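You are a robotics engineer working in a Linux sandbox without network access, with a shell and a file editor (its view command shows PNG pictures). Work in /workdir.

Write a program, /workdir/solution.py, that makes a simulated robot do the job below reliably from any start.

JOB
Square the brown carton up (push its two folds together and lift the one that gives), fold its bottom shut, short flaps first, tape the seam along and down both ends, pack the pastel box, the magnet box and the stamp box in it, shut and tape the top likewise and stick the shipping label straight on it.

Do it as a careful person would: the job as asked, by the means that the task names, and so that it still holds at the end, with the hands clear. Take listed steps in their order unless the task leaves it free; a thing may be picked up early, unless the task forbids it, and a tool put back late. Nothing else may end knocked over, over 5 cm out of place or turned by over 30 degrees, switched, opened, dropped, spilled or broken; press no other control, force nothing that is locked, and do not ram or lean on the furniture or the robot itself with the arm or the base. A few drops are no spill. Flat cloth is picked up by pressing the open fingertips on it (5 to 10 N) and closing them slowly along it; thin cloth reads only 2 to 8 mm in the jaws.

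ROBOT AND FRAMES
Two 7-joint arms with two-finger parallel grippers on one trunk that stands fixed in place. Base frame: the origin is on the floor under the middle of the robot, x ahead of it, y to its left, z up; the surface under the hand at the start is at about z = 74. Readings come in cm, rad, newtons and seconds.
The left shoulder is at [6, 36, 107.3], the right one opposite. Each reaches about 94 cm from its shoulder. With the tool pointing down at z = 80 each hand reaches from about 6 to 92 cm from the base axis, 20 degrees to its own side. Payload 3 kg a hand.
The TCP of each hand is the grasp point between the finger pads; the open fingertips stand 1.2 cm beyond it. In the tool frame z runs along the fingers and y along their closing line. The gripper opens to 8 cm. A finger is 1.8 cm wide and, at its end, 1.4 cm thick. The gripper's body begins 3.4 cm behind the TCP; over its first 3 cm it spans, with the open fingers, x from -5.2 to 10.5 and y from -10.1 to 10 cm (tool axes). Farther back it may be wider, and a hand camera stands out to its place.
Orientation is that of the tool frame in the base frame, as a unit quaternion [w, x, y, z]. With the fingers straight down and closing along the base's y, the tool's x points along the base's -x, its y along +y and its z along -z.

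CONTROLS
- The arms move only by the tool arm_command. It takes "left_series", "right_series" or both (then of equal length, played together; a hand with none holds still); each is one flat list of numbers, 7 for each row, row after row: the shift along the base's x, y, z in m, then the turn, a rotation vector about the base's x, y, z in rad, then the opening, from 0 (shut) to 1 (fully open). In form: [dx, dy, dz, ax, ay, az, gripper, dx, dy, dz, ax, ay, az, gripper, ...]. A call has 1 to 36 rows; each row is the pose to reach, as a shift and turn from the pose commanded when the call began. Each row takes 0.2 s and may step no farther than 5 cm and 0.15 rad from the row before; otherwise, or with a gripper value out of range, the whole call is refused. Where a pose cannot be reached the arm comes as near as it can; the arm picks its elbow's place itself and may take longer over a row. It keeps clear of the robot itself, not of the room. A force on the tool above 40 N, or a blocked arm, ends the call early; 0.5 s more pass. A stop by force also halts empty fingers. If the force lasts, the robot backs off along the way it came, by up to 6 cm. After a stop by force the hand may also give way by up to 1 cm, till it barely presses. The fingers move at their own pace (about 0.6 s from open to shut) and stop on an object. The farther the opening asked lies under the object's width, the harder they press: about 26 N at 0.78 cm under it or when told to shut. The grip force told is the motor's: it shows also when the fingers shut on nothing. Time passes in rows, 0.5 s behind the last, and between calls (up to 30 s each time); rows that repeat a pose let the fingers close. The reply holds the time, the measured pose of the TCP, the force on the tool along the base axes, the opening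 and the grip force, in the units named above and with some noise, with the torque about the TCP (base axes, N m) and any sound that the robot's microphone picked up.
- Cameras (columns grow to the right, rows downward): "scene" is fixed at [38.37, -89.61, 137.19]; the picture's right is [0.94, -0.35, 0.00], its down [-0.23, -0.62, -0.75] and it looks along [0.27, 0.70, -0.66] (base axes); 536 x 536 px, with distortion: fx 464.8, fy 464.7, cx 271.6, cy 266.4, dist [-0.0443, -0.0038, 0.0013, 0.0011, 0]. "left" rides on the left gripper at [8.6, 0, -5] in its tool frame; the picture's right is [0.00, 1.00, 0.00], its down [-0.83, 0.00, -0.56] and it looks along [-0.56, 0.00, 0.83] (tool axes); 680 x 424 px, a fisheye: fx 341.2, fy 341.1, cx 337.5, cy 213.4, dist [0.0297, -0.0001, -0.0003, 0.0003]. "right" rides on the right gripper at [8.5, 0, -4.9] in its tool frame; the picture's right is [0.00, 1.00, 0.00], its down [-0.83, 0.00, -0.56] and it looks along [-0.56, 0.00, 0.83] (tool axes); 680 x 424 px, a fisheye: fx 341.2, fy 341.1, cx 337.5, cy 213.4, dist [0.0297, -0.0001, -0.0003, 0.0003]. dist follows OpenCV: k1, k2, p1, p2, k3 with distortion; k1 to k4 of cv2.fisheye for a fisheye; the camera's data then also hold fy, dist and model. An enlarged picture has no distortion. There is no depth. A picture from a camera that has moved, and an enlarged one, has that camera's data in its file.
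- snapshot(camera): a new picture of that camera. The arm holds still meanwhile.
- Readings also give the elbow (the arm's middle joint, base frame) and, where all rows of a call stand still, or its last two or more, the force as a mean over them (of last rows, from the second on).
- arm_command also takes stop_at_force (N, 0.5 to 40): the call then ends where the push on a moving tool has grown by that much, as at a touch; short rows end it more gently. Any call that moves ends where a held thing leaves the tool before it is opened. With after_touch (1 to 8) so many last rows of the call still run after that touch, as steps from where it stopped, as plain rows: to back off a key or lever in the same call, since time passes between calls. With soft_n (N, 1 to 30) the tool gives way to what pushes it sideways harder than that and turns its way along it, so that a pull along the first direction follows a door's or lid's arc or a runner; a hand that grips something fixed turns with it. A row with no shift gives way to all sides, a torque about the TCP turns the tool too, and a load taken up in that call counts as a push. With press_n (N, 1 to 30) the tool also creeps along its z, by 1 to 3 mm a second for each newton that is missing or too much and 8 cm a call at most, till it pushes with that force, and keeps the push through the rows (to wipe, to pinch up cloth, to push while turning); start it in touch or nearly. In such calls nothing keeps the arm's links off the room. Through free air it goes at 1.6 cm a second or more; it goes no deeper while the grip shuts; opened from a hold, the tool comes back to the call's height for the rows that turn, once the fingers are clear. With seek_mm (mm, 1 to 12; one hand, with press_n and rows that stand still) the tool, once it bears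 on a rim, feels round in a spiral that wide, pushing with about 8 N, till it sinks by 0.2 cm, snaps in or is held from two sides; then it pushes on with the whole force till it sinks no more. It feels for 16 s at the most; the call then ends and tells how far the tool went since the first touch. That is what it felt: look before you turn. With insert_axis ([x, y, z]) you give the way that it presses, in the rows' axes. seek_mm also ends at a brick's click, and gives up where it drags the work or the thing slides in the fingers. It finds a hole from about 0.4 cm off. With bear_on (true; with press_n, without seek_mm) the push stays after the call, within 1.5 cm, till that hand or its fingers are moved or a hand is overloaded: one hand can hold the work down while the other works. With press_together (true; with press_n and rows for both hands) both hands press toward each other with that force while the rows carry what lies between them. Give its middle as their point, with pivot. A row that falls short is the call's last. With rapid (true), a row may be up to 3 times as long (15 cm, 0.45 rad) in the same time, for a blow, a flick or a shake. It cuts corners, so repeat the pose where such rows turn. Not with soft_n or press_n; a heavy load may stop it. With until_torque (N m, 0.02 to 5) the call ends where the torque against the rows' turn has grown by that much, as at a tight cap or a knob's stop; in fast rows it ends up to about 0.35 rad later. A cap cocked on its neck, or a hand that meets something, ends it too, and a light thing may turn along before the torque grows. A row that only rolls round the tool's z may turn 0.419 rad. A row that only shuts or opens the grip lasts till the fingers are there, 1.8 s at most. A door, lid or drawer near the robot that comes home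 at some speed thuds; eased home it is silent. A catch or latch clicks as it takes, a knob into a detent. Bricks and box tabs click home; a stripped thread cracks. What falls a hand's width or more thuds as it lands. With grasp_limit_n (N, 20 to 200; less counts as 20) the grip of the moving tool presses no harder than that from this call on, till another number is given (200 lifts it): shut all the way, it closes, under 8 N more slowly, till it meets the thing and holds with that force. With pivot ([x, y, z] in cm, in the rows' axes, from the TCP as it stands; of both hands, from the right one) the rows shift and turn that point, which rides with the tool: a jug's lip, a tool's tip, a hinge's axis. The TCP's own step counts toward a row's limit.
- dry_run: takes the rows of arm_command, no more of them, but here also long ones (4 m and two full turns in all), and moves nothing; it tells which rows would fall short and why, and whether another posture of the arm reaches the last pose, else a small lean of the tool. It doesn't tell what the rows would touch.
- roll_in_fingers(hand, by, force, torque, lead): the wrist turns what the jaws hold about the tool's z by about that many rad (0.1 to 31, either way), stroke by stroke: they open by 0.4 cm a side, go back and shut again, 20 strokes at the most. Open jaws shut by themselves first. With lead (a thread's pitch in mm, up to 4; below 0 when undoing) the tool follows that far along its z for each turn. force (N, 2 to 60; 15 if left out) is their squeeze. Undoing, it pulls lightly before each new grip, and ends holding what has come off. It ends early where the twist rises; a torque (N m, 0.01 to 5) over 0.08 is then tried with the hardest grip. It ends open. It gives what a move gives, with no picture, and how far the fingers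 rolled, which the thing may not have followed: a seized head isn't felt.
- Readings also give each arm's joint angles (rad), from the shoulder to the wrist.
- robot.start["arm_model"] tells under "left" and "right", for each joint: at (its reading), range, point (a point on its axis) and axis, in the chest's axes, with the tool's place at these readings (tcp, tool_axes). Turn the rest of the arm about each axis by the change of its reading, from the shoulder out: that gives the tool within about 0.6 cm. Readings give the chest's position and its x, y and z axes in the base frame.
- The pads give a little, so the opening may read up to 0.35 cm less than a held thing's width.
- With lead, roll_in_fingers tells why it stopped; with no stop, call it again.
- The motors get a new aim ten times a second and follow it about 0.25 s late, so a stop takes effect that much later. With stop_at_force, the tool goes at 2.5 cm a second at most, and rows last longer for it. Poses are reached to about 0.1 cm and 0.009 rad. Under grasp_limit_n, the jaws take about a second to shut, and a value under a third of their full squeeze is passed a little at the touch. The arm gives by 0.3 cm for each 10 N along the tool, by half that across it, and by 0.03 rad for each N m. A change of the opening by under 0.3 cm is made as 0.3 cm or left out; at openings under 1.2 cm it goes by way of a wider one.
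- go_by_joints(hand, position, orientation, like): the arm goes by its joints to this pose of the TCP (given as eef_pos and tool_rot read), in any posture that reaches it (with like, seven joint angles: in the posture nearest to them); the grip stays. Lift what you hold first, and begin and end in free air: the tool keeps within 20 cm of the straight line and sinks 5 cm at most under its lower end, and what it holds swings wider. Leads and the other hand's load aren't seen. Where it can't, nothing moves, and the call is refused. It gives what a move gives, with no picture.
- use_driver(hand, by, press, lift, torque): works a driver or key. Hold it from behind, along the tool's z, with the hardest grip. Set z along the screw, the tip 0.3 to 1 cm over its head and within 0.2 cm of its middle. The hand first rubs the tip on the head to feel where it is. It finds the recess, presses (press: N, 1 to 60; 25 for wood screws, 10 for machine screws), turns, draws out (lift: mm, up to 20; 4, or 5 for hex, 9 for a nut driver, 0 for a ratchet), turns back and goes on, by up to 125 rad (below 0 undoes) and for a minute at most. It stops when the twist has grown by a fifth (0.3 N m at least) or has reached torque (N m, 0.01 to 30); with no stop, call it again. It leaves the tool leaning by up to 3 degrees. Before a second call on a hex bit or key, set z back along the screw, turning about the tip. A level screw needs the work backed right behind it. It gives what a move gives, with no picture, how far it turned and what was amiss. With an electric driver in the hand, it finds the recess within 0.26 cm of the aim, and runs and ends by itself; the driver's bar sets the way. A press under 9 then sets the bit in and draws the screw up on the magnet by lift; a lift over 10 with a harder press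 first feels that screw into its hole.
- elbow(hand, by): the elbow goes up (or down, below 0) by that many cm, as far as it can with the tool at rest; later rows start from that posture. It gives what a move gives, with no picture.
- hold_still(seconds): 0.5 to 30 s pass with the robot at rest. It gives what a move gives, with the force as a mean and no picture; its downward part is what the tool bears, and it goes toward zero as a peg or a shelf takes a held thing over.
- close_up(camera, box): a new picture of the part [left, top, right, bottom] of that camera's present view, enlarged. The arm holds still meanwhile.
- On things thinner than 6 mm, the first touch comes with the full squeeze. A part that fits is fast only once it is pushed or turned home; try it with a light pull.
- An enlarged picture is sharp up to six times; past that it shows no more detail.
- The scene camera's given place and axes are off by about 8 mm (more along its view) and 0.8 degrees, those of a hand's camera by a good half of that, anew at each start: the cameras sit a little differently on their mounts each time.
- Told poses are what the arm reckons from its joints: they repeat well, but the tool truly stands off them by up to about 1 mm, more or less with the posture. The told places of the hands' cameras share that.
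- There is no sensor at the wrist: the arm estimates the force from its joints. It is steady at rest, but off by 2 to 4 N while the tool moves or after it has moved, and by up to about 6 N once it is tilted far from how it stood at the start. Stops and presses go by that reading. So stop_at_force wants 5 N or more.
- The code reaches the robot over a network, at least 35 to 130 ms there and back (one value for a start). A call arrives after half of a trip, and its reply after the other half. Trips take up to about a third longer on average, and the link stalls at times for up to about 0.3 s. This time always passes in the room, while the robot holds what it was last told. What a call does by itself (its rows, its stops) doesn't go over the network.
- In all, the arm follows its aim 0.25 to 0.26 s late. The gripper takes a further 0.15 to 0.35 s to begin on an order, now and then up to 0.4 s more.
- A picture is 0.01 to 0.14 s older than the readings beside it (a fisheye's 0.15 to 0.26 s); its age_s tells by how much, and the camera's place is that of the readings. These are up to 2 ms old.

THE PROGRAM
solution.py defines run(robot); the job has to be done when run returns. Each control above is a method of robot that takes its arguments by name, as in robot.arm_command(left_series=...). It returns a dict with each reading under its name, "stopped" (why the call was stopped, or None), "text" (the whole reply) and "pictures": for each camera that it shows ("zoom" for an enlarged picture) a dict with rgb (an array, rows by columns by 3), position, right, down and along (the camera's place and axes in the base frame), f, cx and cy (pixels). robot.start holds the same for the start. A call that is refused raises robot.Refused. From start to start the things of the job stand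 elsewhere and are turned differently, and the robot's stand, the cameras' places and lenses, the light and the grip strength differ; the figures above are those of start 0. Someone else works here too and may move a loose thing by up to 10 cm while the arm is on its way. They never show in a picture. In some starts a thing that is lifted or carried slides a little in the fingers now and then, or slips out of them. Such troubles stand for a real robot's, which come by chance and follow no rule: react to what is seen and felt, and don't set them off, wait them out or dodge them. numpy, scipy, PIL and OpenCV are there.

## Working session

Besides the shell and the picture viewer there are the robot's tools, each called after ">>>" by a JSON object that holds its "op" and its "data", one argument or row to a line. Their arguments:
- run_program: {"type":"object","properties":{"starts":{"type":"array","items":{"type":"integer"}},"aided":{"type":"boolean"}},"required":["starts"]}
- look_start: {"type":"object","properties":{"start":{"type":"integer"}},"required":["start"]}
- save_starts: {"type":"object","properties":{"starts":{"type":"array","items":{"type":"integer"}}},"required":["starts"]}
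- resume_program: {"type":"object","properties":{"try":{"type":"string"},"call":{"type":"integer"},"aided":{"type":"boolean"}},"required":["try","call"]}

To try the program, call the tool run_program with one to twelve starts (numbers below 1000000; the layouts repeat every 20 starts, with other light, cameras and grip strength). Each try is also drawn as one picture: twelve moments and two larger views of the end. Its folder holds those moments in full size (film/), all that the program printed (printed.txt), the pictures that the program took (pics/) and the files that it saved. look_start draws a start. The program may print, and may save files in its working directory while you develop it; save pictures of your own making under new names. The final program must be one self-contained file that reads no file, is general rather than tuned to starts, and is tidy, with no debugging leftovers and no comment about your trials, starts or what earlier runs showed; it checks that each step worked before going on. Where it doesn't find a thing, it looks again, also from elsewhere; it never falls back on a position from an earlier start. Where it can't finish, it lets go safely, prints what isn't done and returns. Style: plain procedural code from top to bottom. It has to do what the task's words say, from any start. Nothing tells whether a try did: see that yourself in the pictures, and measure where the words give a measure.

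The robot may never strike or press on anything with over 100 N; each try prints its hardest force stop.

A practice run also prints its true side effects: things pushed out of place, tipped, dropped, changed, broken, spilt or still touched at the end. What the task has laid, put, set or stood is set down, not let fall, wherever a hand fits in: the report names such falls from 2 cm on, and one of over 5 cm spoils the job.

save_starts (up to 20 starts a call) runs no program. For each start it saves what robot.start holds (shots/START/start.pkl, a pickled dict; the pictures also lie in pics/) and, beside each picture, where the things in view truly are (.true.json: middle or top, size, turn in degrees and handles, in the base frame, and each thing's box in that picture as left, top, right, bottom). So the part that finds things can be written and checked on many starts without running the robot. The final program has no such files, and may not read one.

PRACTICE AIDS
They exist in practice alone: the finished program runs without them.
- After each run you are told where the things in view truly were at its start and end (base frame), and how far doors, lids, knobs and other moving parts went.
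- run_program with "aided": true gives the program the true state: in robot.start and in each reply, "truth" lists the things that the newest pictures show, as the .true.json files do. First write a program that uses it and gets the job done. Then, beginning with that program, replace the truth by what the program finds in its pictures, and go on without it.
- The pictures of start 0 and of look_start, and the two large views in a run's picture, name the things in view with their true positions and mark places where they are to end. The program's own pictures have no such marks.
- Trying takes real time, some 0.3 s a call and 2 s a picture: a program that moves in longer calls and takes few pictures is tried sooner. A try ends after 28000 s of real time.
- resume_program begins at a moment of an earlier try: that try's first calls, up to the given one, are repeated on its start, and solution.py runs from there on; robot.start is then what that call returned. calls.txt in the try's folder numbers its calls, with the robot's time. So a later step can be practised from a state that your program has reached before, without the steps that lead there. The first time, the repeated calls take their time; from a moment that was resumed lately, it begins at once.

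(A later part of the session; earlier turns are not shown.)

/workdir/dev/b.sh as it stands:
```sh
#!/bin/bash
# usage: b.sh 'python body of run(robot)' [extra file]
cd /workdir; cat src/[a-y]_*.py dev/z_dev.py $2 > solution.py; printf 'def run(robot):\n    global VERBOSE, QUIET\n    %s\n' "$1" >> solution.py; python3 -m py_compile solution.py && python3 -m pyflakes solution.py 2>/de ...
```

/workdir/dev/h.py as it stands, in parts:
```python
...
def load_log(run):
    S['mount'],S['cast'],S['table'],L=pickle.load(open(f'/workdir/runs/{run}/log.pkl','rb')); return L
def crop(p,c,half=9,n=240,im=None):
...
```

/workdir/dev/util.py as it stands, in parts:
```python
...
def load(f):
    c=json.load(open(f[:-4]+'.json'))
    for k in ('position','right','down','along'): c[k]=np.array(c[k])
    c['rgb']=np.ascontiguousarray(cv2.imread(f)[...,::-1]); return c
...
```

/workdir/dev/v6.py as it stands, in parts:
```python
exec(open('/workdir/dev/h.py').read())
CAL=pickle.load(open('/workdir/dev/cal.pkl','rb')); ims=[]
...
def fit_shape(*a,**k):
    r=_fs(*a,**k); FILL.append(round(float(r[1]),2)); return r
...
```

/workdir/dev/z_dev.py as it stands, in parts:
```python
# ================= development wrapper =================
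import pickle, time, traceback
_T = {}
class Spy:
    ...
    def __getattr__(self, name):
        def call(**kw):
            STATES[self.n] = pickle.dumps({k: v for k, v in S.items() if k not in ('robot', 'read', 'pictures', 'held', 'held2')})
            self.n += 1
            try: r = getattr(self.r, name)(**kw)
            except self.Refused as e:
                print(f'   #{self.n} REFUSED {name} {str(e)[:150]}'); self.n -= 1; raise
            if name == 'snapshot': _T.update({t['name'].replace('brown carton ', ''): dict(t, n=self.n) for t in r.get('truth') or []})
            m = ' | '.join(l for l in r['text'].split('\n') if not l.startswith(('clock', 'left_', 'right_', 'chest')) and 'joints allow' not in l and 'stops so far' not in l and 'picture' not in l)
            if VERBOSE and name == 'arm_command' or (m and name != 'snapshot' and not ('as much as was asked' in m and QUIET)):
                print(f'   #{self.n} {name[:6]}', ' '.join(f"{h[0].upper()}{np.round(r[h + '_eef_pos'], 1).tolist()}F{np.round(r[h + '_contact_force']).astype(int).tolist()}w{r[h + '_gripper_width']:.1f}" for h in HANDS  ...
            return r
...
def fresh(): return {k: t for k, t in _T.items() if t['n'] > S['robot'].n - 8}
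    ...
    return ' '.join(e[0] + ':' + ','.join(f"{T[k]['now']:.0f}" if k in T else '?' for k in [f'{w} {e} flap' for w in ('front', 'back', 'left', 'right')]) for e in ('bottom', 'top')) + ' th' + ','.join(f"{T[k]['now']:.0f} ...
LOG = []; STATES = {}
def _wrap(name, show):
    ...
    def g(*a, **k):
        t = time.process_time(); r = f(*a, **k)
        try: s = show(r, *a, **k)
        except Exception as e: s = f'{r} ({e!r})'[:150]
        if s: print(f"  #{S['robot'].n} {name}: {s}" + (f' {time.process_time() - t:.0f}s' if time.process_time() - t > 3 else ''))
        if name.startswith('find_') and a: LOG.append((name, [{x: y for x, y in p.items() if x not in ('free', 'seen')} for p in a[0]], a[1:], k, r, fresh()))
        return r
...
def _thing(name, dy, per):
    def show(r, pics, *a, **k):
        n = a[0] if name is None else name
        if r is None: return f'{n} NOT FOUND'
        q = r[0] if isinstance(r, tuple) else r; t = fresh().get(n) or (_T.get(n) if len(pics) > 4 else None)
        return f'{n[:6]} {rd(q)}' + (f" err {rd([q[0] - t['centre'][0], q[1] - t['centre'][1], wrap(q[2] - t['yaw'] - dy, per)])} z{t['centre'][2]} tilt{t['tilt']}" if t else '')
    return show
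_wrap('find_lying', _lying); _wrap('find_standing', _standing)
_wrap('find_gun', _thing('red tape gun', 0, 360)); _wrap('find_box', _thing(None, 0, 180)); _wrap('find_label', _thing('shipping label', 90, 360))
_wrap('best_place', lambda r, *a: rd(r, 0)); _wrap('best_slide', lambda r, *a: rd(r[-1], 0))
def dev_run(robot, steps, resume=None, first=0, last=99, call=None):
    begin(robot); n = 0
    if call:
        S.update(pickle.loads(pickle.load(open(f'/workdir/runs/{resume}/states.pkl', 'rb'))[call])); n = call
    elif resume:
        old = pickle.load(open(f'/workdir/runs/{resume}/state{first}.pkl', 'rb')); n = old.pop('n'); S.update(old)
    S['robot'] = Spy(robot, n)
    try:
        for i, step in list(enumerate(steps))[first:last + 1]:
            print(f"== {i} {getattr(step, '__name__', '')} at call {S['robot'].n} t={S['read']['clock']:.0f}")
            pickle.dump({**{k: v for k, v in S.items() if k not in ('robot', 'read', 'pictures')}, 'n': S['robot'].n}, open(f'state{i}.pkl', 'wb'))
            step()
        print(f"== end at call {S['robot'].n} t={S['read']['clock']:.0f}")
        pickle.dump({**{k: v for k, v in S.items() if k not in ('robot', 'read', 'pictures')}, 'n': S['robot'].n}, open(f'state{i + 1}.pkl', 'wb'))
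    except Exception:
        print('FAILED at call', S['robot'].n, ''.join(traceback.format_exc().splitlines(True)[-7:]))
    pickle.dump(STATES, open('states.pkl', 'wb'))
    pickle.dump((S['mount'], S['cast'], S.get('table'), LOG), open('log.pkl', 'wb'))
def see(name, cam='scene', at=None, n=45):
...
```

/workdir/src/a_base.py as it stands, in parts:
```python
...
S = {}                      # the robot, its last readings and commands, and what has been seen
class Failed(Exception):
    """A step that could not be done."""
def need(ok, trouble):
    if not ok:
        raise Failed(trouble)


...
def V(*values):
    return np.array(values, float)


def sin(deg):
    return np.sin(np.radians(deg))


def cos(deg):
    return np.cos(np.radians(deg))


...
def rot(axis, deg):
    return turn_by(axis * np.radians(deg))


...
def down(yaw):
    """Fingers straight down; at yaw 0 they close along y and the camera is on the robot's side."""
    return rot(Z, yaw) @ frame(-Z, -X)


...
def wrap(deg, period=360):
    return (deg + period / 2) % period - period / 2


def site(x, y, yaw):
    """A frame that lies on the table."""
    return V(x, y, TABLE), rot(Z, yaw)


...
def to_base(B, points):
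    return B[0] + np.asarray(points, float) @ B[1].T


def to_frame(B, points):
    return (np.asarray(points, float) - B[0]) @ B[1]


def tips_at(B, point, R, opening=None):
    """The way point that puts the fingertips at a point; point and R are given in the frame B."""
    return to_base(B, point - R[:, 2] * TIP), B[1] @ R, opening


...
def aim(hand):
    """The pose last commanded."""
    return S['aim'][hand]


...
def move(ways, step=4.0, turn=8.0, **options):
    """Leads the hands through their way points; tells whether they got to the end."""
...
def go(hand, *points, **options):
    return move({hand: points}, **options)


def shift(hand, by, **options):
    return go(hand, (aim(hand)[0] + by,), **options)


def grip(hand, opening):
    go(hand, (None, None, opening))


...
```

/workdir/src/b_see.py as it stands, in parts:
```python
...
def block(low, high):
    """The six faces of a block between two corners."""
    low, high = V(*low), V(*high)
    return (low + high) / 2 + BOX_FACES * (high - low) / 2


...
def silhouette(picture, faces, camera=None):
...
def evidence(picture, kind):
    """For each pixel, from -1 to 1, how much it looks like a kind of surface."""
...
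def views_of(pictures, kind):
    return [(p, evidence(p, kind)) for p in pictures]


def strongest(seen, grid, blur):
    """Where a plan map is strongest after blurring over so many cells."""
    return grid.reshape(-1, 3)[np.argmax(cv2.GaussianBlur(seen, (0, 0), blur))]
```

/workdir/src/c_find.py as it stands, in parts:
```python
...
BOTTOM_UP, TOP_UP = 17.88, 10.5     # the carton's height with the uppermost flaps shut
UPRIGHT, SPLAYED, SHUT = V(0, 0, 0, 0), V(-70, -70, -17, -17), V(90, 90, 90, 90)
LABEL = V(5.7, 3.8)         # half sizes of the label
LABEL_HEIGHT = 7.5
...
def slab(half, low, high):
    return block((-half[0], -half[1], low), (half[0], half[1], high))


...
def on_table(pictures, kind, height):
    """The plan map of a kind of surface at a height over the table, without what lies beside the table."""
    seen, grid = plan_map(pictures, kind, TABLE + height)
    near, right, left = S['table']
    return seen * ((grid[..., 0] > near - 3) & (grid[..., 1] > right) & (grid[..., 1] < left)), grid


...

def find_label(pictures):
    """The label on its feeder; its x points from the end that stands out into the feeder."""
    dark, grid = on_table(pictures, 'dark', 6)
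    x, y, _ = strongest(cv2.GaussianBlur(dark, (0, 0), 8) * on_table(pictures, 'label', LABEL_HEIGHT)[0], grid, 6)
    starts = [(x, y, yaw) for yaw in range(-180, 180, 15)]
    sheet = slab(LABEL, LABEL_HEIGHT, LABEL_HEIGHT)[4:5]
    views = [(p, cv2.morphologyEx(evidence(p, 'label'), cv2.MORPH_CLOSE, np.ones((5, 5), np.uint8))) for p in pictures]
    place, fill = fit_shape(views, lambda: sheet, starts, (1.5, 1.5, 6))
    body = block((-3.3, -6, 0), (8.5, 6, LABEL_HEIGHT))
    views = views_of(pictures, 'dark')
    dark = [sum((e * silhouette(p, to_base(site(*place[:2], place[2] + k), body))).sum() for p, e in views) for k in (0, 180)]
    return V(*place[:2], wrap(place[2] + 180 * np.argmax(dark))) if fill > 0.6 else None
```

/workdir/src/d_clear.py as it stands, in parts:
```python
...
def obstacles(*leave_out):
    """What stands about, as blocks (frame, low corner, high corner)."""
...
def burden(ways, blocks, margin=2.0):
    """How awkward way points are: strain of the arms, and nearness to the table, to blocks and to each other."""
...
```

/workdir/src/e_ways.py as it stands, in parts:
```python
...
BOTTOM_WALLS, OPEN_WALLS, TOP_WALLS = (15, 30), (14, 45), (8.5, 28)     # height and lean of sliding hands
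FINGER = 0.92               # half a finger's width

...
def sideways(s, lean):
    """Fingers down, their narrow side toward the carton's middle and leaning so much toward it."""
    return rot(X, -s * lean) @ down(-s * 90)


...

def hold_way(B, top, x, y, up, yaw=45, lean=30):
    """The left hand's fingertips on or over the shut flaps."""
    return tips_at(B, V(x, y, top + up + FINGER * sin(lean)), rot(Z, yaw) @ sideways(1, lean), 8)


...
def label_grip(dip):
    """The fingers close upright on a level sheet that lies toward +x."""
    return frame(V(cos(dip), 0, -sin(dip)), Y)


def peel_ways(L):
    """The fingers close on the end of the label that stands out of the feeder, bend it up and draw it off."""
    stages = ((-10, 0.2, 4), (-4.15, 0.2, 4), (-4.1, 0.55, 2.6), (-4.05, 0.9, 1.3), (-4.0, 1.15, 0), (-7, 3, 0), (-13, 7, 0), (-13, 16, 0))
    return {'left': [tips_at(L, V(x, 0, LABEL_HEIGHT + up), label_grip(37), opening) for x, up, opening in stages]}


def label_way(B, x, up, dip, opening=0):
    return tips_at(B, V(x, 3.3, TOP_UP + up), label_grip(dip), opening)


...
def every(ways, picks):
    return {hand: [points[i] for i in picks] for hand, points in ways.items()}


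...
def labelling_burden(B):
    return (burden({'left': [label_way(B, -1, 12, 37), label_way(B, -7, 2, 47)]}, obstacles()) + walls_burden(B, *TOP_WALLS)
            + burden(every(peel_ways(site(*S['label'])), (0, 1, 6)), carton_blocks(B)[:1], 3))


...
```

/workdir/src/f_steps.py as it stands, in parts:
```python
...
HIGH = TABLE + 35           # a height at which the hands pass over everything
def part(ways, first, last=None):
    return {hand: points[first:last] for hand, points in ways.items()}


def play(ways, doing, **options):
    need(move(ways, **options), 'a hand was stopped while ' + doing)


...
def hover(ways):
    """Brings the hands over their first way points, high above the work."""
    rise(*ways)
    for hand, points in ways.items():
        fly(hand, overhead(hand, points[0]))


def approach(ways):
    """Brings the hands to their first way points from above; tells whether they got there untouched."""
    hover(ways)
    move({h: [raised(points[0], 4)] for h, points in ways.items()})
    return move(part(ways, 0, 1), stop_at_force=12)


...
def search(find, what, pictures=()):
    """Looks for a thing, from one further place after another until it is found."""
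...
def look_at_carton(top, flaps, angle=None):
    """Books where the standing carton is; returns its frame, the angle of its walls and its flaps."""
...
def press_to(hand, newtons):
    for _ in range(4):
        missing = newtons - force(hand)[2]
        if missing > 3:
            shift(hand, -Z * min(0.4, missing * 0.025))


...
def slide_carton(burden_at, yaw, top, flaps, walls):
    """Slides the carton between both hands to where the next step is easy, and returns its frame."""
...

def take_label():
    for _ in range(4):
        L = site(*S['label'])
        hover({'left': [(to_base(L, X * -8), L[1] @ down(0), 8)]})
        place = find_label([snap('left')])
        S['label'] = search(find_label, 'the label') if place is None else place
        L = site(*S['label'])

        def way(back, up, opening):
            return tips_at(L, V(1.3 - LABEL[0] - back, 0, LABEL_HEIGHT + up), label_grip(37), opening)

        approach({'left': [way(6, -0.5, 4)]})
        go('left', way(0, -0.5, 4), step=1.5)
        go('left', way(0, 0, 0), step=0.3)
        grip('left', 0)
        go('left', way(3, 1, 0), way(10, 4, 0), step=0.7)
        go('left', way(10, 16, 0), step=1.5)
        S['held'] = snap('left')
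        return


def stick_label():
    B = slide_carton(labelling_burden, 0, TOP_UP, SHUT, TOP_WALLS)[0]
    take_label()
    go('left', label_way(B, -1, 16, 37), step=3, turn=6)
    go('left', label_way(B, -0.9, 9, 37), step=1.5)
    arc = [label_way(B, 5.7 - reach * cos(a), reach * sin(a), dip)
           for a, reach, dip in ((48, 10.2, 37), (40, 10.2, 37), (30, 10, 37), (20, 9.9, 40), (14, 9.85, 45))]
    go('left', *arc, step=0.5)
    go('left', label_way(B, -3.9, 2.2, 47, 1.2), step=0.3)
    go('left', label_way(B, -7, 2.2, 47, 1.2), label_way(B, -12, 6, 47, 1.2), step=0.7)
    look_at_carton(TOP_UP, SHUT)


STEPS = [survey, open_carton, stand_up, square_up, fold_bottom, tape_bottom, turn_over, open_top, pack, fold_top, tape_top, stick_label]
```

View /workdir/pics/m.png

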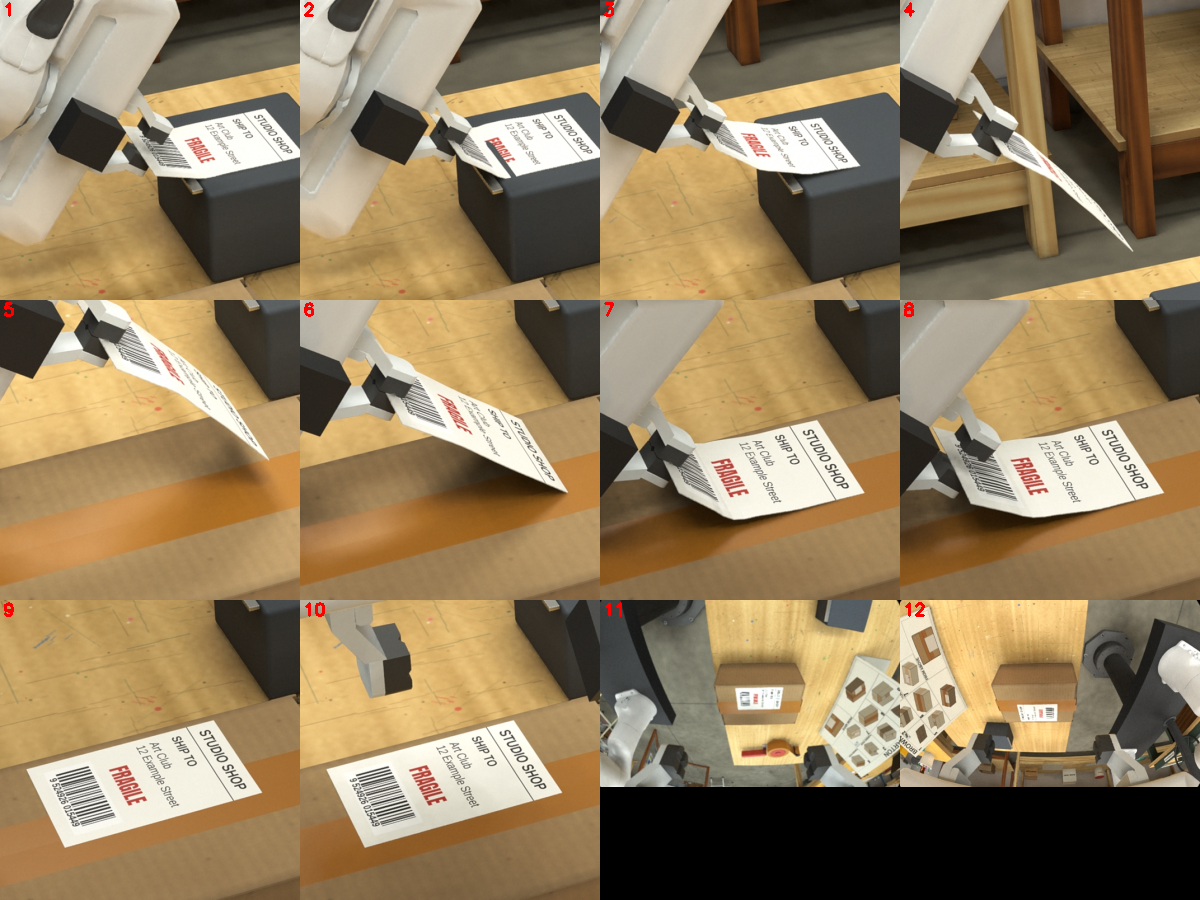

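```bash
cd /workdir; python3 - <<'E'
p='src/e_ways.py'; s=open(p).read()
s=s.replace("(-4.1, 0.55, 2.6), (-4.05, 0.9, 1.3), (-4.0, 1.15, 0)","(-4.15, 0.6, 2.6), (-4.2, 1.0, 1.3), (-4.2, 1.3, 0)")
s=s.replace('''def label_way(B, x, up, dip, opening=0):
    return tips_at(B, V(x, 3.3, TOP_UP + up), label_grip(dip), opening)
''','''def laying_ways(B):
    """Sets the label's far end on the carton, lowers the rest about it and lets go."""
    arc = [(5.7 - reach * cos(a), reach * sin(a), dip, 0)
           for a, reach, dip in ((48, 10.1, 37), (40, 10.1, 37), (30, 10, 37), (20, 9.9, 40), (14, 9.85, 45))]
    stages = [(-1, 16, 37, 0), (-0.9, 9.5, 37, 0), *arc, (-3.9, 2.2, 47, 1.3), (-7, 2.2, 47, 1.3), (-12, 6, 47, 1.3)]
    return {'left': [tips_at(B, V(x, LABEL_ASIDE, TOP_UP + up), label_grip(dip), opening) for x, up, dip, opening in stages]}
''')
s=s.replace("burden({'left': [label_way(B, -1, 12, 37), label_way(B, -7, 2, 47)]}, obstacles())","burden(every(laying_ways(B), (1, 8)), obstacles())")
s=s.replace("FINGER = 0.92 ","LABEL_ASIDE = 3.3           # from the seam to the label's middle\nFINGER = 0.92 ")
s=s.replace('''def hold_way(B, top, x, y, up, yaw=45, lean=30):''','''def hold_way(B, top, x, y, up, yaw=45, lean=30, opening=8):''').replace("rot(Z, yaw) @ sideways(1, lean), 8)","rot(Z, yaw) @ sideways(1, lean), opening)")
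open(p,'w').write(s)

p='src/c_find.py'; s=open(p).read()
old=s[s.index("def find_label("):]
new='''def find_sheet(pictures, x, y, height):
    """The label lying level near (x, y) at a height over the table, or None."""
    starts = [(x, y, yaw) for yaw in range(0, 180, 15)]
    sheet = slab(LABEL, height, height)[4:5]
    views = [(p, cv2.morphologyEx(evidence(p, 'label'), cv2.MORPH_CLOSE, np.ones((5, 5), np.uint8))) for p in pictures]
    place, fill = fit_shape(views, lambda: sheet, starts, (1.5, 1.5, 6))
    return place if fill > 0.6 else None


def find_label(pictures):
    """The label on its feeder; its x points from the end that stands out into the feeder."""
    dark, grid = on_table(pictures, 'dark', 6)
    x, y, _ = strongest(cv2.GaussianBlur(dark, (0, 0), 8) * on_table(pictures, 'label', LABEL_HEIGHT)[0], grid, 6)
    place = find_sheet(pictures, x, y, LABEL_HEIGHT)
    if place is None:
        return None
    body = block((-3.3, -6, 0), (8.5, 6, LABEL_HEIGHT))
    views = views_of(pictures, 'dark')
    dark = [sum((e * silhouette(p, to_base(site(*place[:2], place[2] + k), body))).sum() for p, e in views) for k in (0, 180)]
    return V(*place[:2], wrap(place[2] + 180 * np.argmax(dark)))
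'''
s=s.replace(old,new); open(p,'w').write(s)

p='src/f_steps.py'; s=open(p).read()
old=s[s.index("def take_label():"):s.index("STEPS = ")]
new='''def take_label():
    """Draws the label off its feeder with the left hand."""
    for _ in range(4):
        L = site(*S['label'])
        hover({'left': [(to_base(L, X * -8), L[1] @ down(0), 8)], 'right': [(V(35, -58, HIGH), down(40), 8)]})
        S['label'] = search(find_label, 'the label', [snap('left')])
        ways = peel_ways(site(*S['label']))
        if approach(ways) and move(part(ways, 1, 2), stop_at_force=8):
            move(part(ways, 2, 5), step=0.15)
            grip('left', 0)
            if move(part(ways, 5), step=0.9):
                S['held'] = snap('left')
                return
        grip('left', 4)
        shift('left', -6 * aim('left')[1][:, 2])
    raise Failed('the label could not be taken')


def rub_label(B, place):
    """Wipes over the label from end to end, in two pairs of lanes."""
    x, y, _ = to_frame(B, V(*place[:2], 0))
    for opening in (4.4, 1.3):
        def way(along, up):
            return hold_way(B, TOP_UP, x + along, y, up, 90, 35, opening)

        if approach({'left': [way(5, 0.8)]}):
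            go('left', way(5, -0.2), step=0.4)
            press_to('left', 11)
            shift('left', B[1] @ X * -10.2, step=0.8)


def stick_label():
    B = slide_carton(labelling_burden, 0, TOP_UP, SHUT, TOP_WALLS)[0]
    take_label()
    ways = laying_ways(B)
    play(part(ways, 0, 2), 'carrying the label', step=2.5, turn=6)
    move(part(ways, 2, -3), step=0.5)
    move(part(ways, -3, -2), step=0.3)
    move(part(ways, -2), step=0.7)
    for rubbed in (False, True):
        B = look_at_carton(TOP_UP, SHUT)[0]
        place = find_sheet(S['pictures'], *to_base(B, Y * LABEL_ASIDE)[:2], TOP_UP)
        need(place is not None, 'the label is not on the carton')
        if not rubbed:
            rub_label(B, place)
    need(abs(wrap(place[2] - S['carton'][2], 90)) < 8, 'the label is askew')


'''
s=s.replace(old,new); open(p,'w').write(s)

p='dev/z_dev.py'; s=open(p).read()
s=s.replace("_wrap('best_place'","_wrap('find_sheet', lambda r, p, x, y, h: h > 8 and _thing('shipping label', 90, 180)(r, p))\n_wrap('best_place'")
s=s.replace("import pickle, time, traceback\n","""import pickle, time, traceback, builtins
_F = open('log.txt', 'w'); ECHO = True
def print(*a):
    builtins.print(*a, file=_F, flush=True)
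    if ECHO or str(a[0]).startswith(('FAILED', '== end')): builtins.print(*a)
""")
s=s.replace("""        print('FAILED at call', S['robot'].n, ''.join(traceback.format_exc().splitlines(True)[-7:]))""",
"""        tb = traceback.extract_tb(__import__('sys').exc_info()[2])
        print('FAILED at call', S['robot'].n, '>'.join(f.name for f in tb[1:]), traceback.format_exc().splitlines()[-1], tb[-1].line[:80] if tb[-1].name != 'need' else '')
        builtins.print(traceback.format_exc(), file=_F, flush=True)""")
s=s.replace("""            if name == 'snapshot': _T.update(""","""            if name == 'snapshot': PICS.append((self.n, kw['camera'], cv2.imencode('.jpg', r['pictures'][kw['camera']]['rgb'][..., ::-1])[1]))
            if name == 'snapshot': _T.update(""")
s=s.replace("LOG = []; STATES = {}","LOG = []; STATES = {}; PICS = []")
s=s.replace("""    pickle.dump(STATES,""","""    pickle.dump({k: S.get(k) for k in ('held', 'held2')}, open('held.pkl', 'wb'))
    pickle.dump(STATES,""")
s=s.replace("""            if name == 'snapshot': PICS.append((self.n, kw['camera'], cv2.imencode('.jpg', r['pictures'][kw['camera']]['rgb'][..., ::-1])[1]))\n""","")
s=s.replace("""_wrap('find_lying'""","""_snap = snap
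def snap(hand):
    p = _snap(hand); p['n'] = S['robot'].n; PICS.append(({k: v for k, v in p.items()}, fresh())); return p
_wrap('find_lying'""")
s=s.replace("""        if name.startswith('find_') and a: LOG.append((name, [{x: y for x, y in p.items() if x not in ('free', 'seen')} for p in a[0]], a[1:], k, r, fresh()))""",
"""        if name.startswith('find_') and a: LOG.append((name, [p['n'] for p in a[0]], a[1:], k, r, fresh()))""")
s=s.replace("""    pickle.dump({k: S.get(k) for k in ('held', 'held2')}, open('held.pkl', 'wb'))\n""","")
s=s.replace("S.get('table'), LOG)","S.get('table'), LOG, PICS)")
open(p,'w').write(s)
p='dev/h.py'; s=open(p).read()
s=s.replace("""    S['mount'],S['cast'],S['table'],L=pickle.load(open(f'/workdir/runs/{run}/log.pkl','rb')); return L""","""    S['mount'],S['cast'],S['table'],L,P=pickle.load(open(glob.glob(f'/workdir/runs/{run}*/log.pkl')[0],'rb'))
    S['P']={p['n']:dict(p,truth=t) for p,t in P}
    return [(l[0],[S['P'][n] for n in l[1]])+l[2:] for l in L]""")
open(p,'w').write(s)
E
sed -i 's/global VERBOSE, QUIET/global VERBOSE, QUIET, ECHO/' dev/b.sh; dev/b.sh 'ECHO=False; dev_run(robot,STEPS)'; df -h /workdir | tail -1; du -sh runs
```

```text
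/dev/vda        252G  2.1G   80G   3% /
659M	runs
```

>>> {"op": "run_program", "data": {
  "starts": [1,2,3,12],
  "aided": true
}}

```text
start 1: the program ran to its end; ended at 1065 s after 623 calls; force stops 0; side effects: parcel on the floor; parcel magnets on the floor; picture: runs/061_start1/film.png
truly, at the start (base frame, cm): brown carton middle [68.6, -13.9, 74.2], turned -77.0 degrees; pastel box middle [55.9, 23.8, 75.3], turned -50.0 degrees; brown carton inside top [64.2, -14.9, 81.8], turned -77.0 degrees; magnet box middle [55.1, 3.6, 75.6], turned 3.0 degrees; stamp box middle [64.9, 4.0, 75.8], turned -136.0 degrees; shipping label middle [71.9, 20.2, 81.5], turned -59.0 degrees; brown carton back bottom flap middle [63.3, -30.5, 75.1], turned to 0.0 degrees (shut 90.0, open 0.0); brown carton right bottom flap middle [64.5, -33.9, 74.4], turned to -0.0 degrees (shut 90.0, open 0.0); red tape gun middle [62.9, -50.6, 76.9], turned 10.0 degrees; brown carton back wall middle [72.0, -28.5, 75.1], turned to 178.0 degrees (shut 90.0, open 0.0); label feeder middle [74.1, 21.6, 77.7], turned -59.0 degrees; brown carton front bottom flap middle [59.9, -15.9, 74.2], turned to 0.0 degrees (shut 90.0, open 0.0); brown carton left bottom flap middle [59.5, -12.4, 74.8], turned to 0.0 degrees (shut 90.0, open 0.0); brown carton back top flap middle [80.6, -26.5, 75.1], turned to -0.0 degrees (shut 90.0, open 0.0); brown carton left wall middle [67.8, -10.5, 74.8], turned to 2.0 degrees (shut 90.0, open 0.0); brown carton front top flap middle [77.2, -11.9, 74.2], turned to 0.0 degrees (shut 90.0, open 0.0)
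truly, at the end (base frame, cm): brown carton middle [31.3, -7.8, 11.4], turned -111.0 degrees; brown carton inside top [32.7, -16.6, 11.0], turned -111.0 degrees; red tape gun middle [63.1, -50.6, 76.9], turned 9.0 degrees
truly, parts that move: brown carton back bottom flap turns from 90 (shut) to 0 (open) degrees: 0 at the start, -1.8 to 90.5 on the way, 90 at the end; brown carton right bottom flap turns from 90 (shut) to 0 (open) degrees: -0 at the start, -0.3 to 162.4 on the way, 92.8 at the end; brown carton back wall turns from 90 (shut) to 0 (open) degrees: 178 at the start, 71.2 to 178 on the way, 92.5 at the end; brown carton front bottom flap turns from 90 (shut) to 0 (open) degrees: 0 at the start, 0 to 90.4 on the way, 90 at the end; brown carton left bottom flap turns from 90 (shut) to 0 (open) degrees: 0 at the start, -0.3 to 160 on the way, 91.5 at the end; brown carton back top flap turns from 90 (shut) to 0 (open) degrees: -0 at the start, -121.3 to 90.4 on the way, 90.1 at the end; brown carton left wall turns from 90 (shut) to 0 (open) degrees: 2 at the start, 2 to 108.8 on the way, 87.5 at the end; brown carton front top flap turns from 90 (shut) to 0 (open) degrees: 0 at the start, -125.6 to 90.5 on the way, 90.5 at the end
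FAILED at call 621 stick_label>look_at_carton>search>need <run_path>.Failed: the standing carton was not found

start 2: the program ran to its end; ended at 389 s after 236 calls; force stops 0; side effects: parcel is still touched; parcel back is still touched; picture: runs/061_start2/film.png
truly, at the start (base frame, cm): brown carton middle [66.5, -19.9, 74.2], turned -98.0 degrees; pastel box middle [56.4, 0.9, 75.3], turned -178.0 degrees; brown carton inside top [62.1, -19.2, 81.8], turned -98.0 degrees; magnet box middle [54.5, 11.5, 75.6], turned 116.0 degrees; stamp box middle [80.7, -0.2, 75.8], turned 51.0 degrees; shipping label middle [78.7, 15.3, 81.5], turned -106.0 degrees; brown carton back bottom flap middle [55.5, -33.4, 75.1], turned to 0.0 degrees (shut 90.0, open 0.0); brown carton right bottom flap middle [55.4, -36.9, 74.4], turned to -0.0 degrees (shut 90.0, open 0.0); brown carton back wall middle [64.3, -34.7, 75.1], turned to 178.0 degrees (shut 90.0, open 0.0); brown carton right wall middle [63.8, -38.2, 74.4], turned to 2.0 degrees (shut 90.0, open 0.0); label feeder middle [81.2, 14.5, 77.7], turned -106.0 degrees; brown carton front bottom flap middle [57.7, -18.6, 74.2], turned to 0.0 degrees (shut 90.0, open 0.0); brown carton back top flap middle [73.1, -36.0, 75.1], turned to 0.0 degrees (shut 90.0, open 0.0); brown carton right top flap middle [72.2, -39.4, 74.4], turned to -0.0 degrees (shut 90.0, open 0.0); brown carton left bottom flap middle [58.6, -15.2, 74.8], turned to 0.0 degrees (shut 90.0, open 0.0); red tape gun middle [67.9, -55.6, 76.9], turned 10.0 degrees
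truly, at the end (base frame, cm): brown carton middle [60.9, -15.1, 80.5], turned -11.0 degrees; pastel box middle [56.4, 0.9, 75.3], turned -178.0 degrees; magnet box middle [54.5, 11.5, 75.6], turned 116.0 degrees; stamp box middle [80.7, -0.2, 75.8], turned 51.0 degrees; shipping label middle [78.7, 15.3, 81.5], turned -106.0 degrees; brown carton back wall middle [58.5, -30.3, 80.8], turned to 92.6 degrees (shut 90.0, open 0.0); brown carton front top flap middle [61.0, -15.0, 89.3], turned to -0.0 degrees (shut 90.0, open 0.0); brown carton back top flap middle [58.5, -30.1, 89.6], turned to 0.7 degrees (shut 90.0, open 0.0); brown carton back bottom flap middle [59.3, -26.7, 75.6], turned to 90.2 degrees (shut 90.0, open 0.0); brown carton front bottom flap middle [60.2, -19.0, 75.5], turned to 90.4 degrees (shut 90.0, open 0.0); brown carton right wall middle [70.7, -24.9, 80.6], turned to 87.5 degrees (shut 90.0, open 0.0); brown carton right top flap middle [70.7, -24.8, 89.1], turned to -0.0 degrees (shut 90.0, open 0.0); brown carton right bottom flap middle [66.9, -24.4, 76.2], turned to 93.6 degrees (shut 90.0, open 0.0); brown carton left bottom flap middle [52.5, -21.2, 76.1], turned to 92.1 degrees (shut 90.0, open 0.0); brown carton left wall middle [48.8, -20.5, 80.6], turned to 87.5 degrees (shut 90.0, open 0.0); brown carton left top flap middle [48.8, -20.3, 89.1], turned to 0.0 degrees (shut 90.0, open 0.0)
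truly, parts that move: brown carton back bottom flap turns from 90 (shut) to 0 (open) degrees: 0 at the start, -1.8 to 90.5 on the way, 90.2 at the end; brown carton right bottom flap turns from 90 (shut) to 0 (open) degrees: -0 at the start, -0.4 to 162.8 on the way, 93.6 at the end; brown carton back wall turns from 90 (shut) to 0 (open) degrees: 178 at the start, 71.3 to 178 on the way, 92.6 at the end; brown carton right wall turns from 90 (shut) to 0 (open) degrees: 2 at the start, 2 to 108.7 on the way, 87.5 at the end; brown carton front bottom flap turns from 90 (shut) to 0 (open) degrees: 0 at the start, -0.3 to 90.4 on the way, 90.4 at the end; brown carton back top flap turns from 90 (shut) to 0 (open) degrees: 0 at the start, 0 to 4.1 on the way, 0.7 at the end; brown carton right top flap turns from 90 (shut) to 0 (open) degrees: -0 at the start, -0 to -0 on the way, -0 at the end; brown carton left bottom flap turns from 90 (shut) to 0 (open) degrees: 0 at the start, -1.4 to 158.7 on the way, 92.1 at the end
FAILED at call 236 turn_over>play>need <run_path>.Failed: a hand was stopped while turning the carton over

start 3: the program ran to its end; ended at 1024 s after 613 calls; force stops 1, the hardest at 40 N; side effects: none; picture: runs/061_start3/film.png
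truly, at the start (base frame, cm): brown carton middle [46.0, -14.9, 74.2], turned -78.0 degrees; pastel box middle [57.1, 16.8, 75.3], turned 81.0 degrees; brown carton inside top [41.6, -15.8, 81.8], turned -78.0 degrees; magnet box middle [59.1, 1.0, 75.6], turned 179.0 degrees; stamp box middle [70.8, -4.2, 75.8], turned 145.0 degrees; shipping label middle [69.0, 11.2, 81.5], turned -93.0 degrees; brown carton back wall middle [49.2, -29.5, 75.1], turned to 178.0 degrees (shut 90.0, open 0.0); label feeder middle [71.6, 11.0, 77.7], turned -93.0 degrees; brown carton back bottom flap middle [40.5, -31.4, 75.1], turned to 0.0 degrees (shut 90.0, open 0.0); brown carton right wall middle [49.9, -33.0, 74.4], turned to 2.0 degrees (shut 90.0, open 0.0); brown carton back top flap middle [57.9, -27.6, 75.1], turned to 0.0 degrees (shut 90.0, open 0.0); brown carton right bottom flap middle [41.6, -34.8, 74.4], turned to -0.0 degrees (shut 90.0, open 0.0); brown carton left wall middle [45.2, -11.5, 74.8], turned to 2.0 degrees (shut 90.0, open 0.0); brown carton front bottom flap middle [37.3, -16.8, 74.2], turned to 0.0 degrees (shut 90.0, open 0.0); brown carton front top flap middle [54.6, -13.0, 74.2], turned to 0.0 degrees (shut 90.0, open 0.0); brown carton left bottom flap middle [36.9, -13.3, 74.8], turned to 0.0 degrees (shut 90.0, open 0.0)
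truly, at the end (base frame, cm): brown carton middle [37.9, -16.7, 79.2], turned 13.0 degrees; shipping label middle [39.0, -21.0, 84.5], turned -77.0 degrees; brown carton back top flap middle [41.0, -27.8, 84.3], turned to 90.2 degrees (shut 90.0, open 0.0); brown carton right top flap middle [47.1, -22.6, 83.6], turned to 95.1 degrees (shut 90.0, open 0.0); red tape gun middle [52.9, -55.4, 76.9], turned 10.0 degrees; brown carton front top flap middle [38.7, -20.4, 84.3], turned to 90.4 degrees (shut 90.0, open 0.0); brown carton back wall middle [41.9, -31.5, 79.2], turned to 92.6 degrees (shut 90.0, open 0.0); brown carton right wall middle [50.8, -21.7, 79.2], turned to 87.4 degrees (shut 90.0, open 0.0); label feeder middle [71.6, 11.0, 77.7], turned -93.0 degrees; brown carton left top flap middle [32.6, -25.6, 83.6], turned to 95.0 degrees (shut 90.0, open 0.0); carton leaflet middle [84.3, -32.1, 87.3], turned -94.0 degrees; brown carton left wall middle [29.0, -26.6, 79.2], turned to 87.4 degrees (shut 90.0, open 0.0)
truly, parts that move: brown carton back wall turns from 90 (shut) to 0 (open) degrees: 178 at the start, 70.6 to 178 on the way, 92.6 at the end; brown carton back bottom flap turns from 90 (shut) to 0 (open) degrees: 0 at the start, -1.7 to 90.5 on the way, 90 at the end; brown carton right wall turns from 90 (shut) to 0 (open) degrees: 2 at the start, 2 to 109.4 on the way, 87.4 at the end; brown carton back top flap turns from 90 (shut) to 0 (open) degrees: 0 at the start, -122.3 to 90.5 on the way, 90.2 at the end; brown carton right bottom flap turns from 90 (shut) to 0 (open) degrees: -0 at the start, -0.7 to 161.5 on the way, 92.1 at the end; brown carton left wall turns from 90 (shut) to 0 (open) degrees: 2 at the start, 2 to 109.4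 on the way, 87.4 at the end; brown carton front bottom flap turns from 90 (shut) to 0 (open) degrees: 0 at the start, -0.1 to 90.4 on the way, 90 at the end; brown carton front top flap turns from 90 (shut) to 0 (open) degrees: 0 at the start, -124.4 to 90.4 on the way, 90.4 at the end
== end at call 612 t=1024

start 12: the program ran to its end; ended at 819 s after 469 calls; force stops 0; side effects: none; picture: runs/061_start12/film.png
truly, at the start (base frame, cm): brown carton middle [45.3, -21.1, 74.2], turned -91.0 degrees; pastel box middle [35.9, 8.7, 75.3], turned -77.0 degrees; brown carton inside top [40.8, -21.0, 81.8], turned -91.0 degrees; magnet box middle [46.0, -1.3, 75.6], turned 80.0 degrees; stamp box middle [59.0, -2.4, 75.8], turned 85.0 degrees; shipping label middle [51.2, 12.8, 81.5], turned -90.0 degrees; brown carton back top flap middle [53.8, -36.3, 75.1], turned to 0.0 degrees (shut 90.0, open 0.0); brown carton back wall middle [44.9, -36.1, 75.1], turned to 178.0 degrees (shut 90.0, open 0.0); carton leaflet middle [76.6, -24.3, 87.3], turned -90.0 degrees; brown carton right wall middle [44.9, -39.6, 74.4], turned to 2.0 degrees (shut 90.0, open 0.0); brown carton front top flap middle [54.1, -21.3, 74.2], turned to 0.0 degrees (shut 90.0, open 0.0); brown carton left top flap middle [53.8, -17.8, 74.8], turned to 0.0 degrees (shut 90.0, open 0.0); label feeder middle [53.8, 12.8, 77.7], turned -90.0 degrees; brown carton left wall middle [45.3, -17.6, 74.8], turned to 2.0 degrees (shut 90.0, open 0.0); brown carton back bottom flap middle [36.1, -35.9, 75.1], turned to 0.0 degrees (shut 90.0, open 0.0); brown carton right bottom flap middle [36.4, -39.4, 74.4], turned to -0.0 degrees (shut 90.0, open 0.0)
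truly, at the end (base frame, cm): brown carton middle [44.5, -21.2, 79.2], turned 46.0 degrees; pastel box middle [35.9, 8.7, 75.3], turned -77.0 degrees; brown carton inside top [50.0, -26.6, 74.8], turned 46.0 degrees; magnet box middle [46.0, -1.3, 75.6], turned 80.0 degrees; stamp box middle [59.0, -1.9, 75.8], turned 86.0 degrees; shipping label middle [51.2, 12.8, 81.5], turned -90.0 degrees; brown carton left top flap middle [41.8, -35.2, 87.6], turned to -16.0 degrees (shut 90.0, open 0.0); brown carton back top flap middle [58.6, -33.9, 85.7], turned to -69.4 degrees (shut 90.0, open 0.0); brown carton right top flap middle [58.6, -17.4, 87.6], turned to -15.9 degrees (shut 90.0, open 0.0); brown carton left wall middle [42.5, -34.4, 79.2], turned to 87.5 degrees (shut 90.0, open 0.0); brown carton back wall middle [56.0, -31.4, 79.2], turned to 92.5 degrees (shut 90.0, open 0.0); brown carton front top flap middle [41.9, -18.8, 85.6], turned to -69.9 degrees (shut 90.0, open 0.0); label feeder middle [53.8, 12.8, 77.7], turned -90.0 degrees; red tape gun middle [48.1, -60.4, 76.9], turned 10.0 degrees; brown carton left bottom flap middle [45.0, -31.5, 74.7], turned to 91.7 degrees (shut 90.0, open 0.0)
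truly, parts that move: brown carton back top flap turns from 90 (shut) to 0 (open) degrees: 0 at the start, -123.9 to 3.1 on the way, -69.4 at the end; brown carton back wall turns from 90 (shut) to 0 (open) degrees: 178 at the start, 71 to 178 on the way, 92.5 at the end; brown carton right wall turns from 90 (shut) to 0 (open) degrees: 2 at the start, 2 to 109 on the way, 87.5 at the end; brown carton front top flap turns from 90 (shut) to 0 (open) degrees: 0 at the start, -124.8 to 3.3 on the way, -69.9 at the end; brown carton left top flap turns from 90 (shut) to 0 (open) degrees: 0 at the start, -36 to 0.1 on the way, -16 at the end; brown carton left wall turns from 90 (shut) to 0 (open) degrees: 2 at the start, 2 to 109 on the way, 87.5 at the end; brown carton back bottom flap turns from 90 (shut) to 0 (open) degrees: 0 at the start, -1.7 to 90.5 on the way, 90.1 at the end; brown carton right bottom flap turns from 90 (shut) to 0 (open) degrees: -0 at the start, -0.4 to 162.5 on the way, 93.1 at the end
FAILED at call 468 pack <run_path>.Failed: the pastel box could not be packed raise Failed('the %s could not be packed' % name)
```

```bash
cd /workdir; cat > dev/lg.sh <<'E'
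#!/bin/bash
# condensed log: lg.sh run [from-step]
f=$(ls -d /workdir/runs/$1* | head -1)/log.txt
awk -v s="${2:-0}" -v e="${3:-99}" '/^== [0-9]/{on=($2>=s && $2<=e)} on' $f | grep -v "heard: rip\|^  File\|^    [a-z~^]\|^Traceback\|^     " | sed 's/find_standing/fs/; s/the commanded pose is now the measured one//; s/out of reach, approached as far as the arm can/OOR/; s/\.0\b//g; s/(1 is at the shoulder)//; s/(the readings are from after the stop).*//' | cut -c1-190
E
chmod +x dev/lg.sh; dev/lg.sh 061_start1/ 9; echo; dev/lg.sh 061_start2 6; echo;  dev/lg.sh 061_start12 7 | head -50
```

```text
== 6 turn_over at call 209 t=340
  #209 best_slide: [61,-22,-10]
  #223 fs: [59.7,-22.1,-11][90,66,74,90,90] fill 0.95 err [-0.1,0.1,-1.1] b:90,90,94,96 t:-0,1,?,? th87,
FAILED at call 236 turn_over>play>need <run_path>.Failed: a hand was stopped while turning the carton over 
<run_path>.Failed: a hand was stopped while turning the carton over


== 7 open_top at call 266 t=456
  #266 best_slide: [50,-26,48]
  #284 fs: [50.4,-26.3,49.1][90,1,-2,2,-2] fill 0.99 err [0.2,0.2,1.2] b:?,?,92,? t:1,1,0,-0 th88,
  #290 fs: [50.3,-26.3,48.7][90,1,1,0,-2] fill 0.99 err [0.1,0.2,0.9] b:?,?,92,? t:1,1,0,-0 th88,
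   #301 REFUSED go_by_joints it found no way there; nothing moved
  #317 fs: [50.3,-26.3,47.2][90,-68,-67,-12,-16] fill 0.98 err [0.1,0,1] b:?,?,92,? t:-70,-69,-16,-16 th88,
== 8 pack at call 317 t=541
  #323 find_box: pastel [35.8,8.7,103] err [-0.1,-0,0] z75.3 tilt0
  #335 find_box: pastel [35.8,8.6,102.5] err [-0.1,-0.1,-0.5] z75.3 tilt0
  #342 find_box: pastel [35.8,8.8,102.5] err [-0.1,0.1,-0.5] z75.3 tilt0
  #354 find_box: pastel [35.9,8.7,102] err [-0,-0,-1] z75.3 tilt0
  #361 find_box: pastel [35.8,8.8,103] err [-0.1,0.1,0] z75.3 tilt0
  #373 find_box: pastel [35.8,8.7,102.5] err [-0.1,-0,-0.5] z75.3 tilt0
  #380 find_box: pastel [35.8,8.7,102.2] err [-0.1,0,-0.8] z75.3 tilt0
  #392 find_box: pastel [35.8,8.7,103] err [-0.1,-0,0] z75.3 tilt0
  #399 find_box: pastel [35.8,8.8,102.8] err [-0.1,0.1,-0.2] z75.3 tilt0
  #411 find_box: pastel [35.8,8.7,102.2] err [-0.1,-0,-0.8] z75.3 tilt0
  #418 find_box: pastel [35.8,8.8,102.5] err [-0.1,0.1,-0.5] z75.3 tilt0
  #430 find_box: pastel [35.8,8.7,102.5] err [-0.1,0,-0.5] z75.3 tilt0
  #437 find_box: pastel [35.8,8.8,102.5] err [-0.1,0.1,-0.5] z75.3 tilt0
  #449 find_box: pastel [35.8,8.8,102] err [-0.1,0.1,-1] z75.3 tilt0
  #456 find_box: pastel [35.8,8.8,102.5] err [-0.1,0.1,-0.5] z75.3 tilt0
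  #468 find_box: pastel [35.9,8.7,102.2] err [-0,-0,-0.8] z75.3 tilt0
FAILED at call 468 pack <run_path>.Failed: the pastel box could not be packed raise Failed('the %s could not be packed' % name)
<run_path>.Failed: the pastel box could not be packed
awk: fatal: cannot open file `/workdir/runs/061_start1/calls.txt/log.txt' for reading: Not a directory
```

```bash
cd /workdir; sed -i 's#runs/$1\* |#runs/$1 /workdir/runs/$1* 2>/dev/null |#' dev/lg.sh; sed -i 's#| head -1)#| awk "{print length, \\$0}" | sort -n | head -1 | cut -d" " -f2)#' dev/lg.sh; dev/lg.sh 061_start1 10; sed -n '224,236p' runs/061_start2/calls.txt | tr '\n' ' '; grep -c . runs/061_start2/log.txt; dev/lg.sh 061_start3 | grep -v "fs:\|find_box\|find_lying" | head -40
```

```text
== 10 tape_top at call 462 t=793
  #483 find_gun: red ta [62.8,-50.5,9]
   #512 arm_co R[36,-29.6,115.1]F[-2,1,-5]w2.2 heard: snap
  #526 fs: [56.8,-22.5,19.3][90,88,85,90,90] fill 0.99 err [-0.3,-0.3,1.2] b:90,90,?,? t:90,90,98,93 th88,
== 11 stick_label at call 526 t=909
  #526 best_slide: [57,-23,0]
  #540 fs: [56.9,-22.7,0.8][90,82,77,90,90] fill 0.97 err [-0.2,-0.2,0.8] b:90,90,?,? t:90,90,98,93 th88,
  #545 find_label: shippi [71.9,20.1,30.8] err [-0,-0.1,-0.2] z81.5 tilt0
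  #567 fs: [56.6,-22.7,1.1][90,76,79,90,90] fill 0.64 err [-0.3,-0.3,1.1] b:90,90,?,? t:90,90,98,93 th88,
  #567 find_sheet: shippi [56.5,-19.4,0] err [-0.2,-0.1,-1] z84.6 tilt2
   #586 arm_co L[50.6,-19.5,108.9]F[-1,1,-3]w1.3 heard: thud, thud
  #593 fs: (array([ 91.8975    , -63.624375  ,  20.09371075,  90.        ,
  #601 fs: (array([ 95.36625   , -23.64      ,  54.59371075,  90.        ,
  #607 fs: (array([ 95.74125   , -16.14      ,  16.96871075,  90.        ,
  #615 fs: (array([ 99.49125   , -16.42125   ,  14.84371075,  90.        ,
  #621 fs: (array([100.100625  , -38.92125   ,   5.59371075,  90.        ,
FAILED at call 621 stick_label>look_at_carton>search>need <run_path>.Failed: the standing carton was not found 
    B = look_at_carton(TOP_UP, SHUT)[0]
<run_path>.Failed: the standing carton was not found

224 364.9 s go_by_joints 225 365.6 s arm_command 226 368.0 s go_by_joints 227 368.8 s arm_command 228 370.1 s arm_command 229 372.3 s arm_command 230 373.1 s arm_command 231 374.6 s arm_command 232 379.0 s arm_command 233 381.2 s arm_command 234 382.9 s arm_command 235 384.5 s arm_command 236 389.0 s arm_command 50
== 0 survey at call 0 t=0
  #23 find_gun: red ta [52.8,-55.5,10.2] err [-0.1,0.1,0.2] z76.9 tilt0
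  #23 find_label: shippi [69,11,-3.4] err [-0,-0.2,-0.4] z81.5 tilt0
== 1 open_carton at call 23 t=26
  #30 best_place: [54,-25,-2]
  #47 best_place: [55,-25,-2]
== 2 stand_up at call 61 t=100
  #61 best_place: [56,-24,80]
== 3 square_up at call 71 t=121
  #97 best_place: [57,-23,60]
  #115 best_place: [57,-23,60]
== 4 fold_bottom at call 115 t=185
  #133 best_slide: [57,-23,18]
== 5 tape_bottom at call 150 t=245
  #171 find_gun: red ta [52.8,-55.5,10]
   #199 arm_co R[35.9,-30.6,122.4]F[0,-1,-8]w2.2 heard: snap
== 6 turn_over at call 213 t=358
  #213 best_slide: [58,-23,4]
== 7 open_top at call 251 t=425
  #251 best_slide: [57,-25,56]
   #260 arm_co L[47.2,-18.4,89.3]F[-4,1,2]w8.0R[66.2,-31,89.5]F[0,-1,0]w8 left hand OOR: row 2 (row 2: the arm would meet the other arm; short by 0.5 cm and 0 rad) | stopped in ro
   #261 arm_co L[47.2,-18.4,90]F[-3,0,3]w8.0R[66.2,-30.8,90.3]F[0,-1,1]w8 left hand OOR: row 2 (row 2: the arm would meet the other arm; short by 3.4 cm and 0 rad) | stopped in ro
   #304 REFUSED go_by_joints it found no way there; nothing moved
== 8 pack at call 320 t=541
   #340 arm_co L[57.2,17.7,77.8]F[-2,1,0]w1.6 stopped in row 3 (left hand): the force on the tool passed its limit at 40 N 
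== 9 fold_top at call 429 t=714
  #464 best_slide: [57,-24,18]
== 10 tape_top at call 481 t=805
  #502 find_gun: red ta [52.8,-55.4,9.9]
   #531 arm_co R[36.1,-31.4,115.1]F[0,-2,-9]w2.2 heard: snap
== 11 stick_label at call 545 t=914
  #545 best_slide: [58,-23,0]
  #564 find_label: shippi [69,11.1,-2.6] err [0,-0.1,0.4] z81.5 tilt0
  #586 find_sheet: shippi [58.1,-19.9,0.6] err [-0,-0,-0.4] z84.5 tilt0
  #612 find_sheet: shippi [39,-20.9,12.8] err [0,0.1,-0.2] z84.5 tilt0
== end at call 612 t=1024
```

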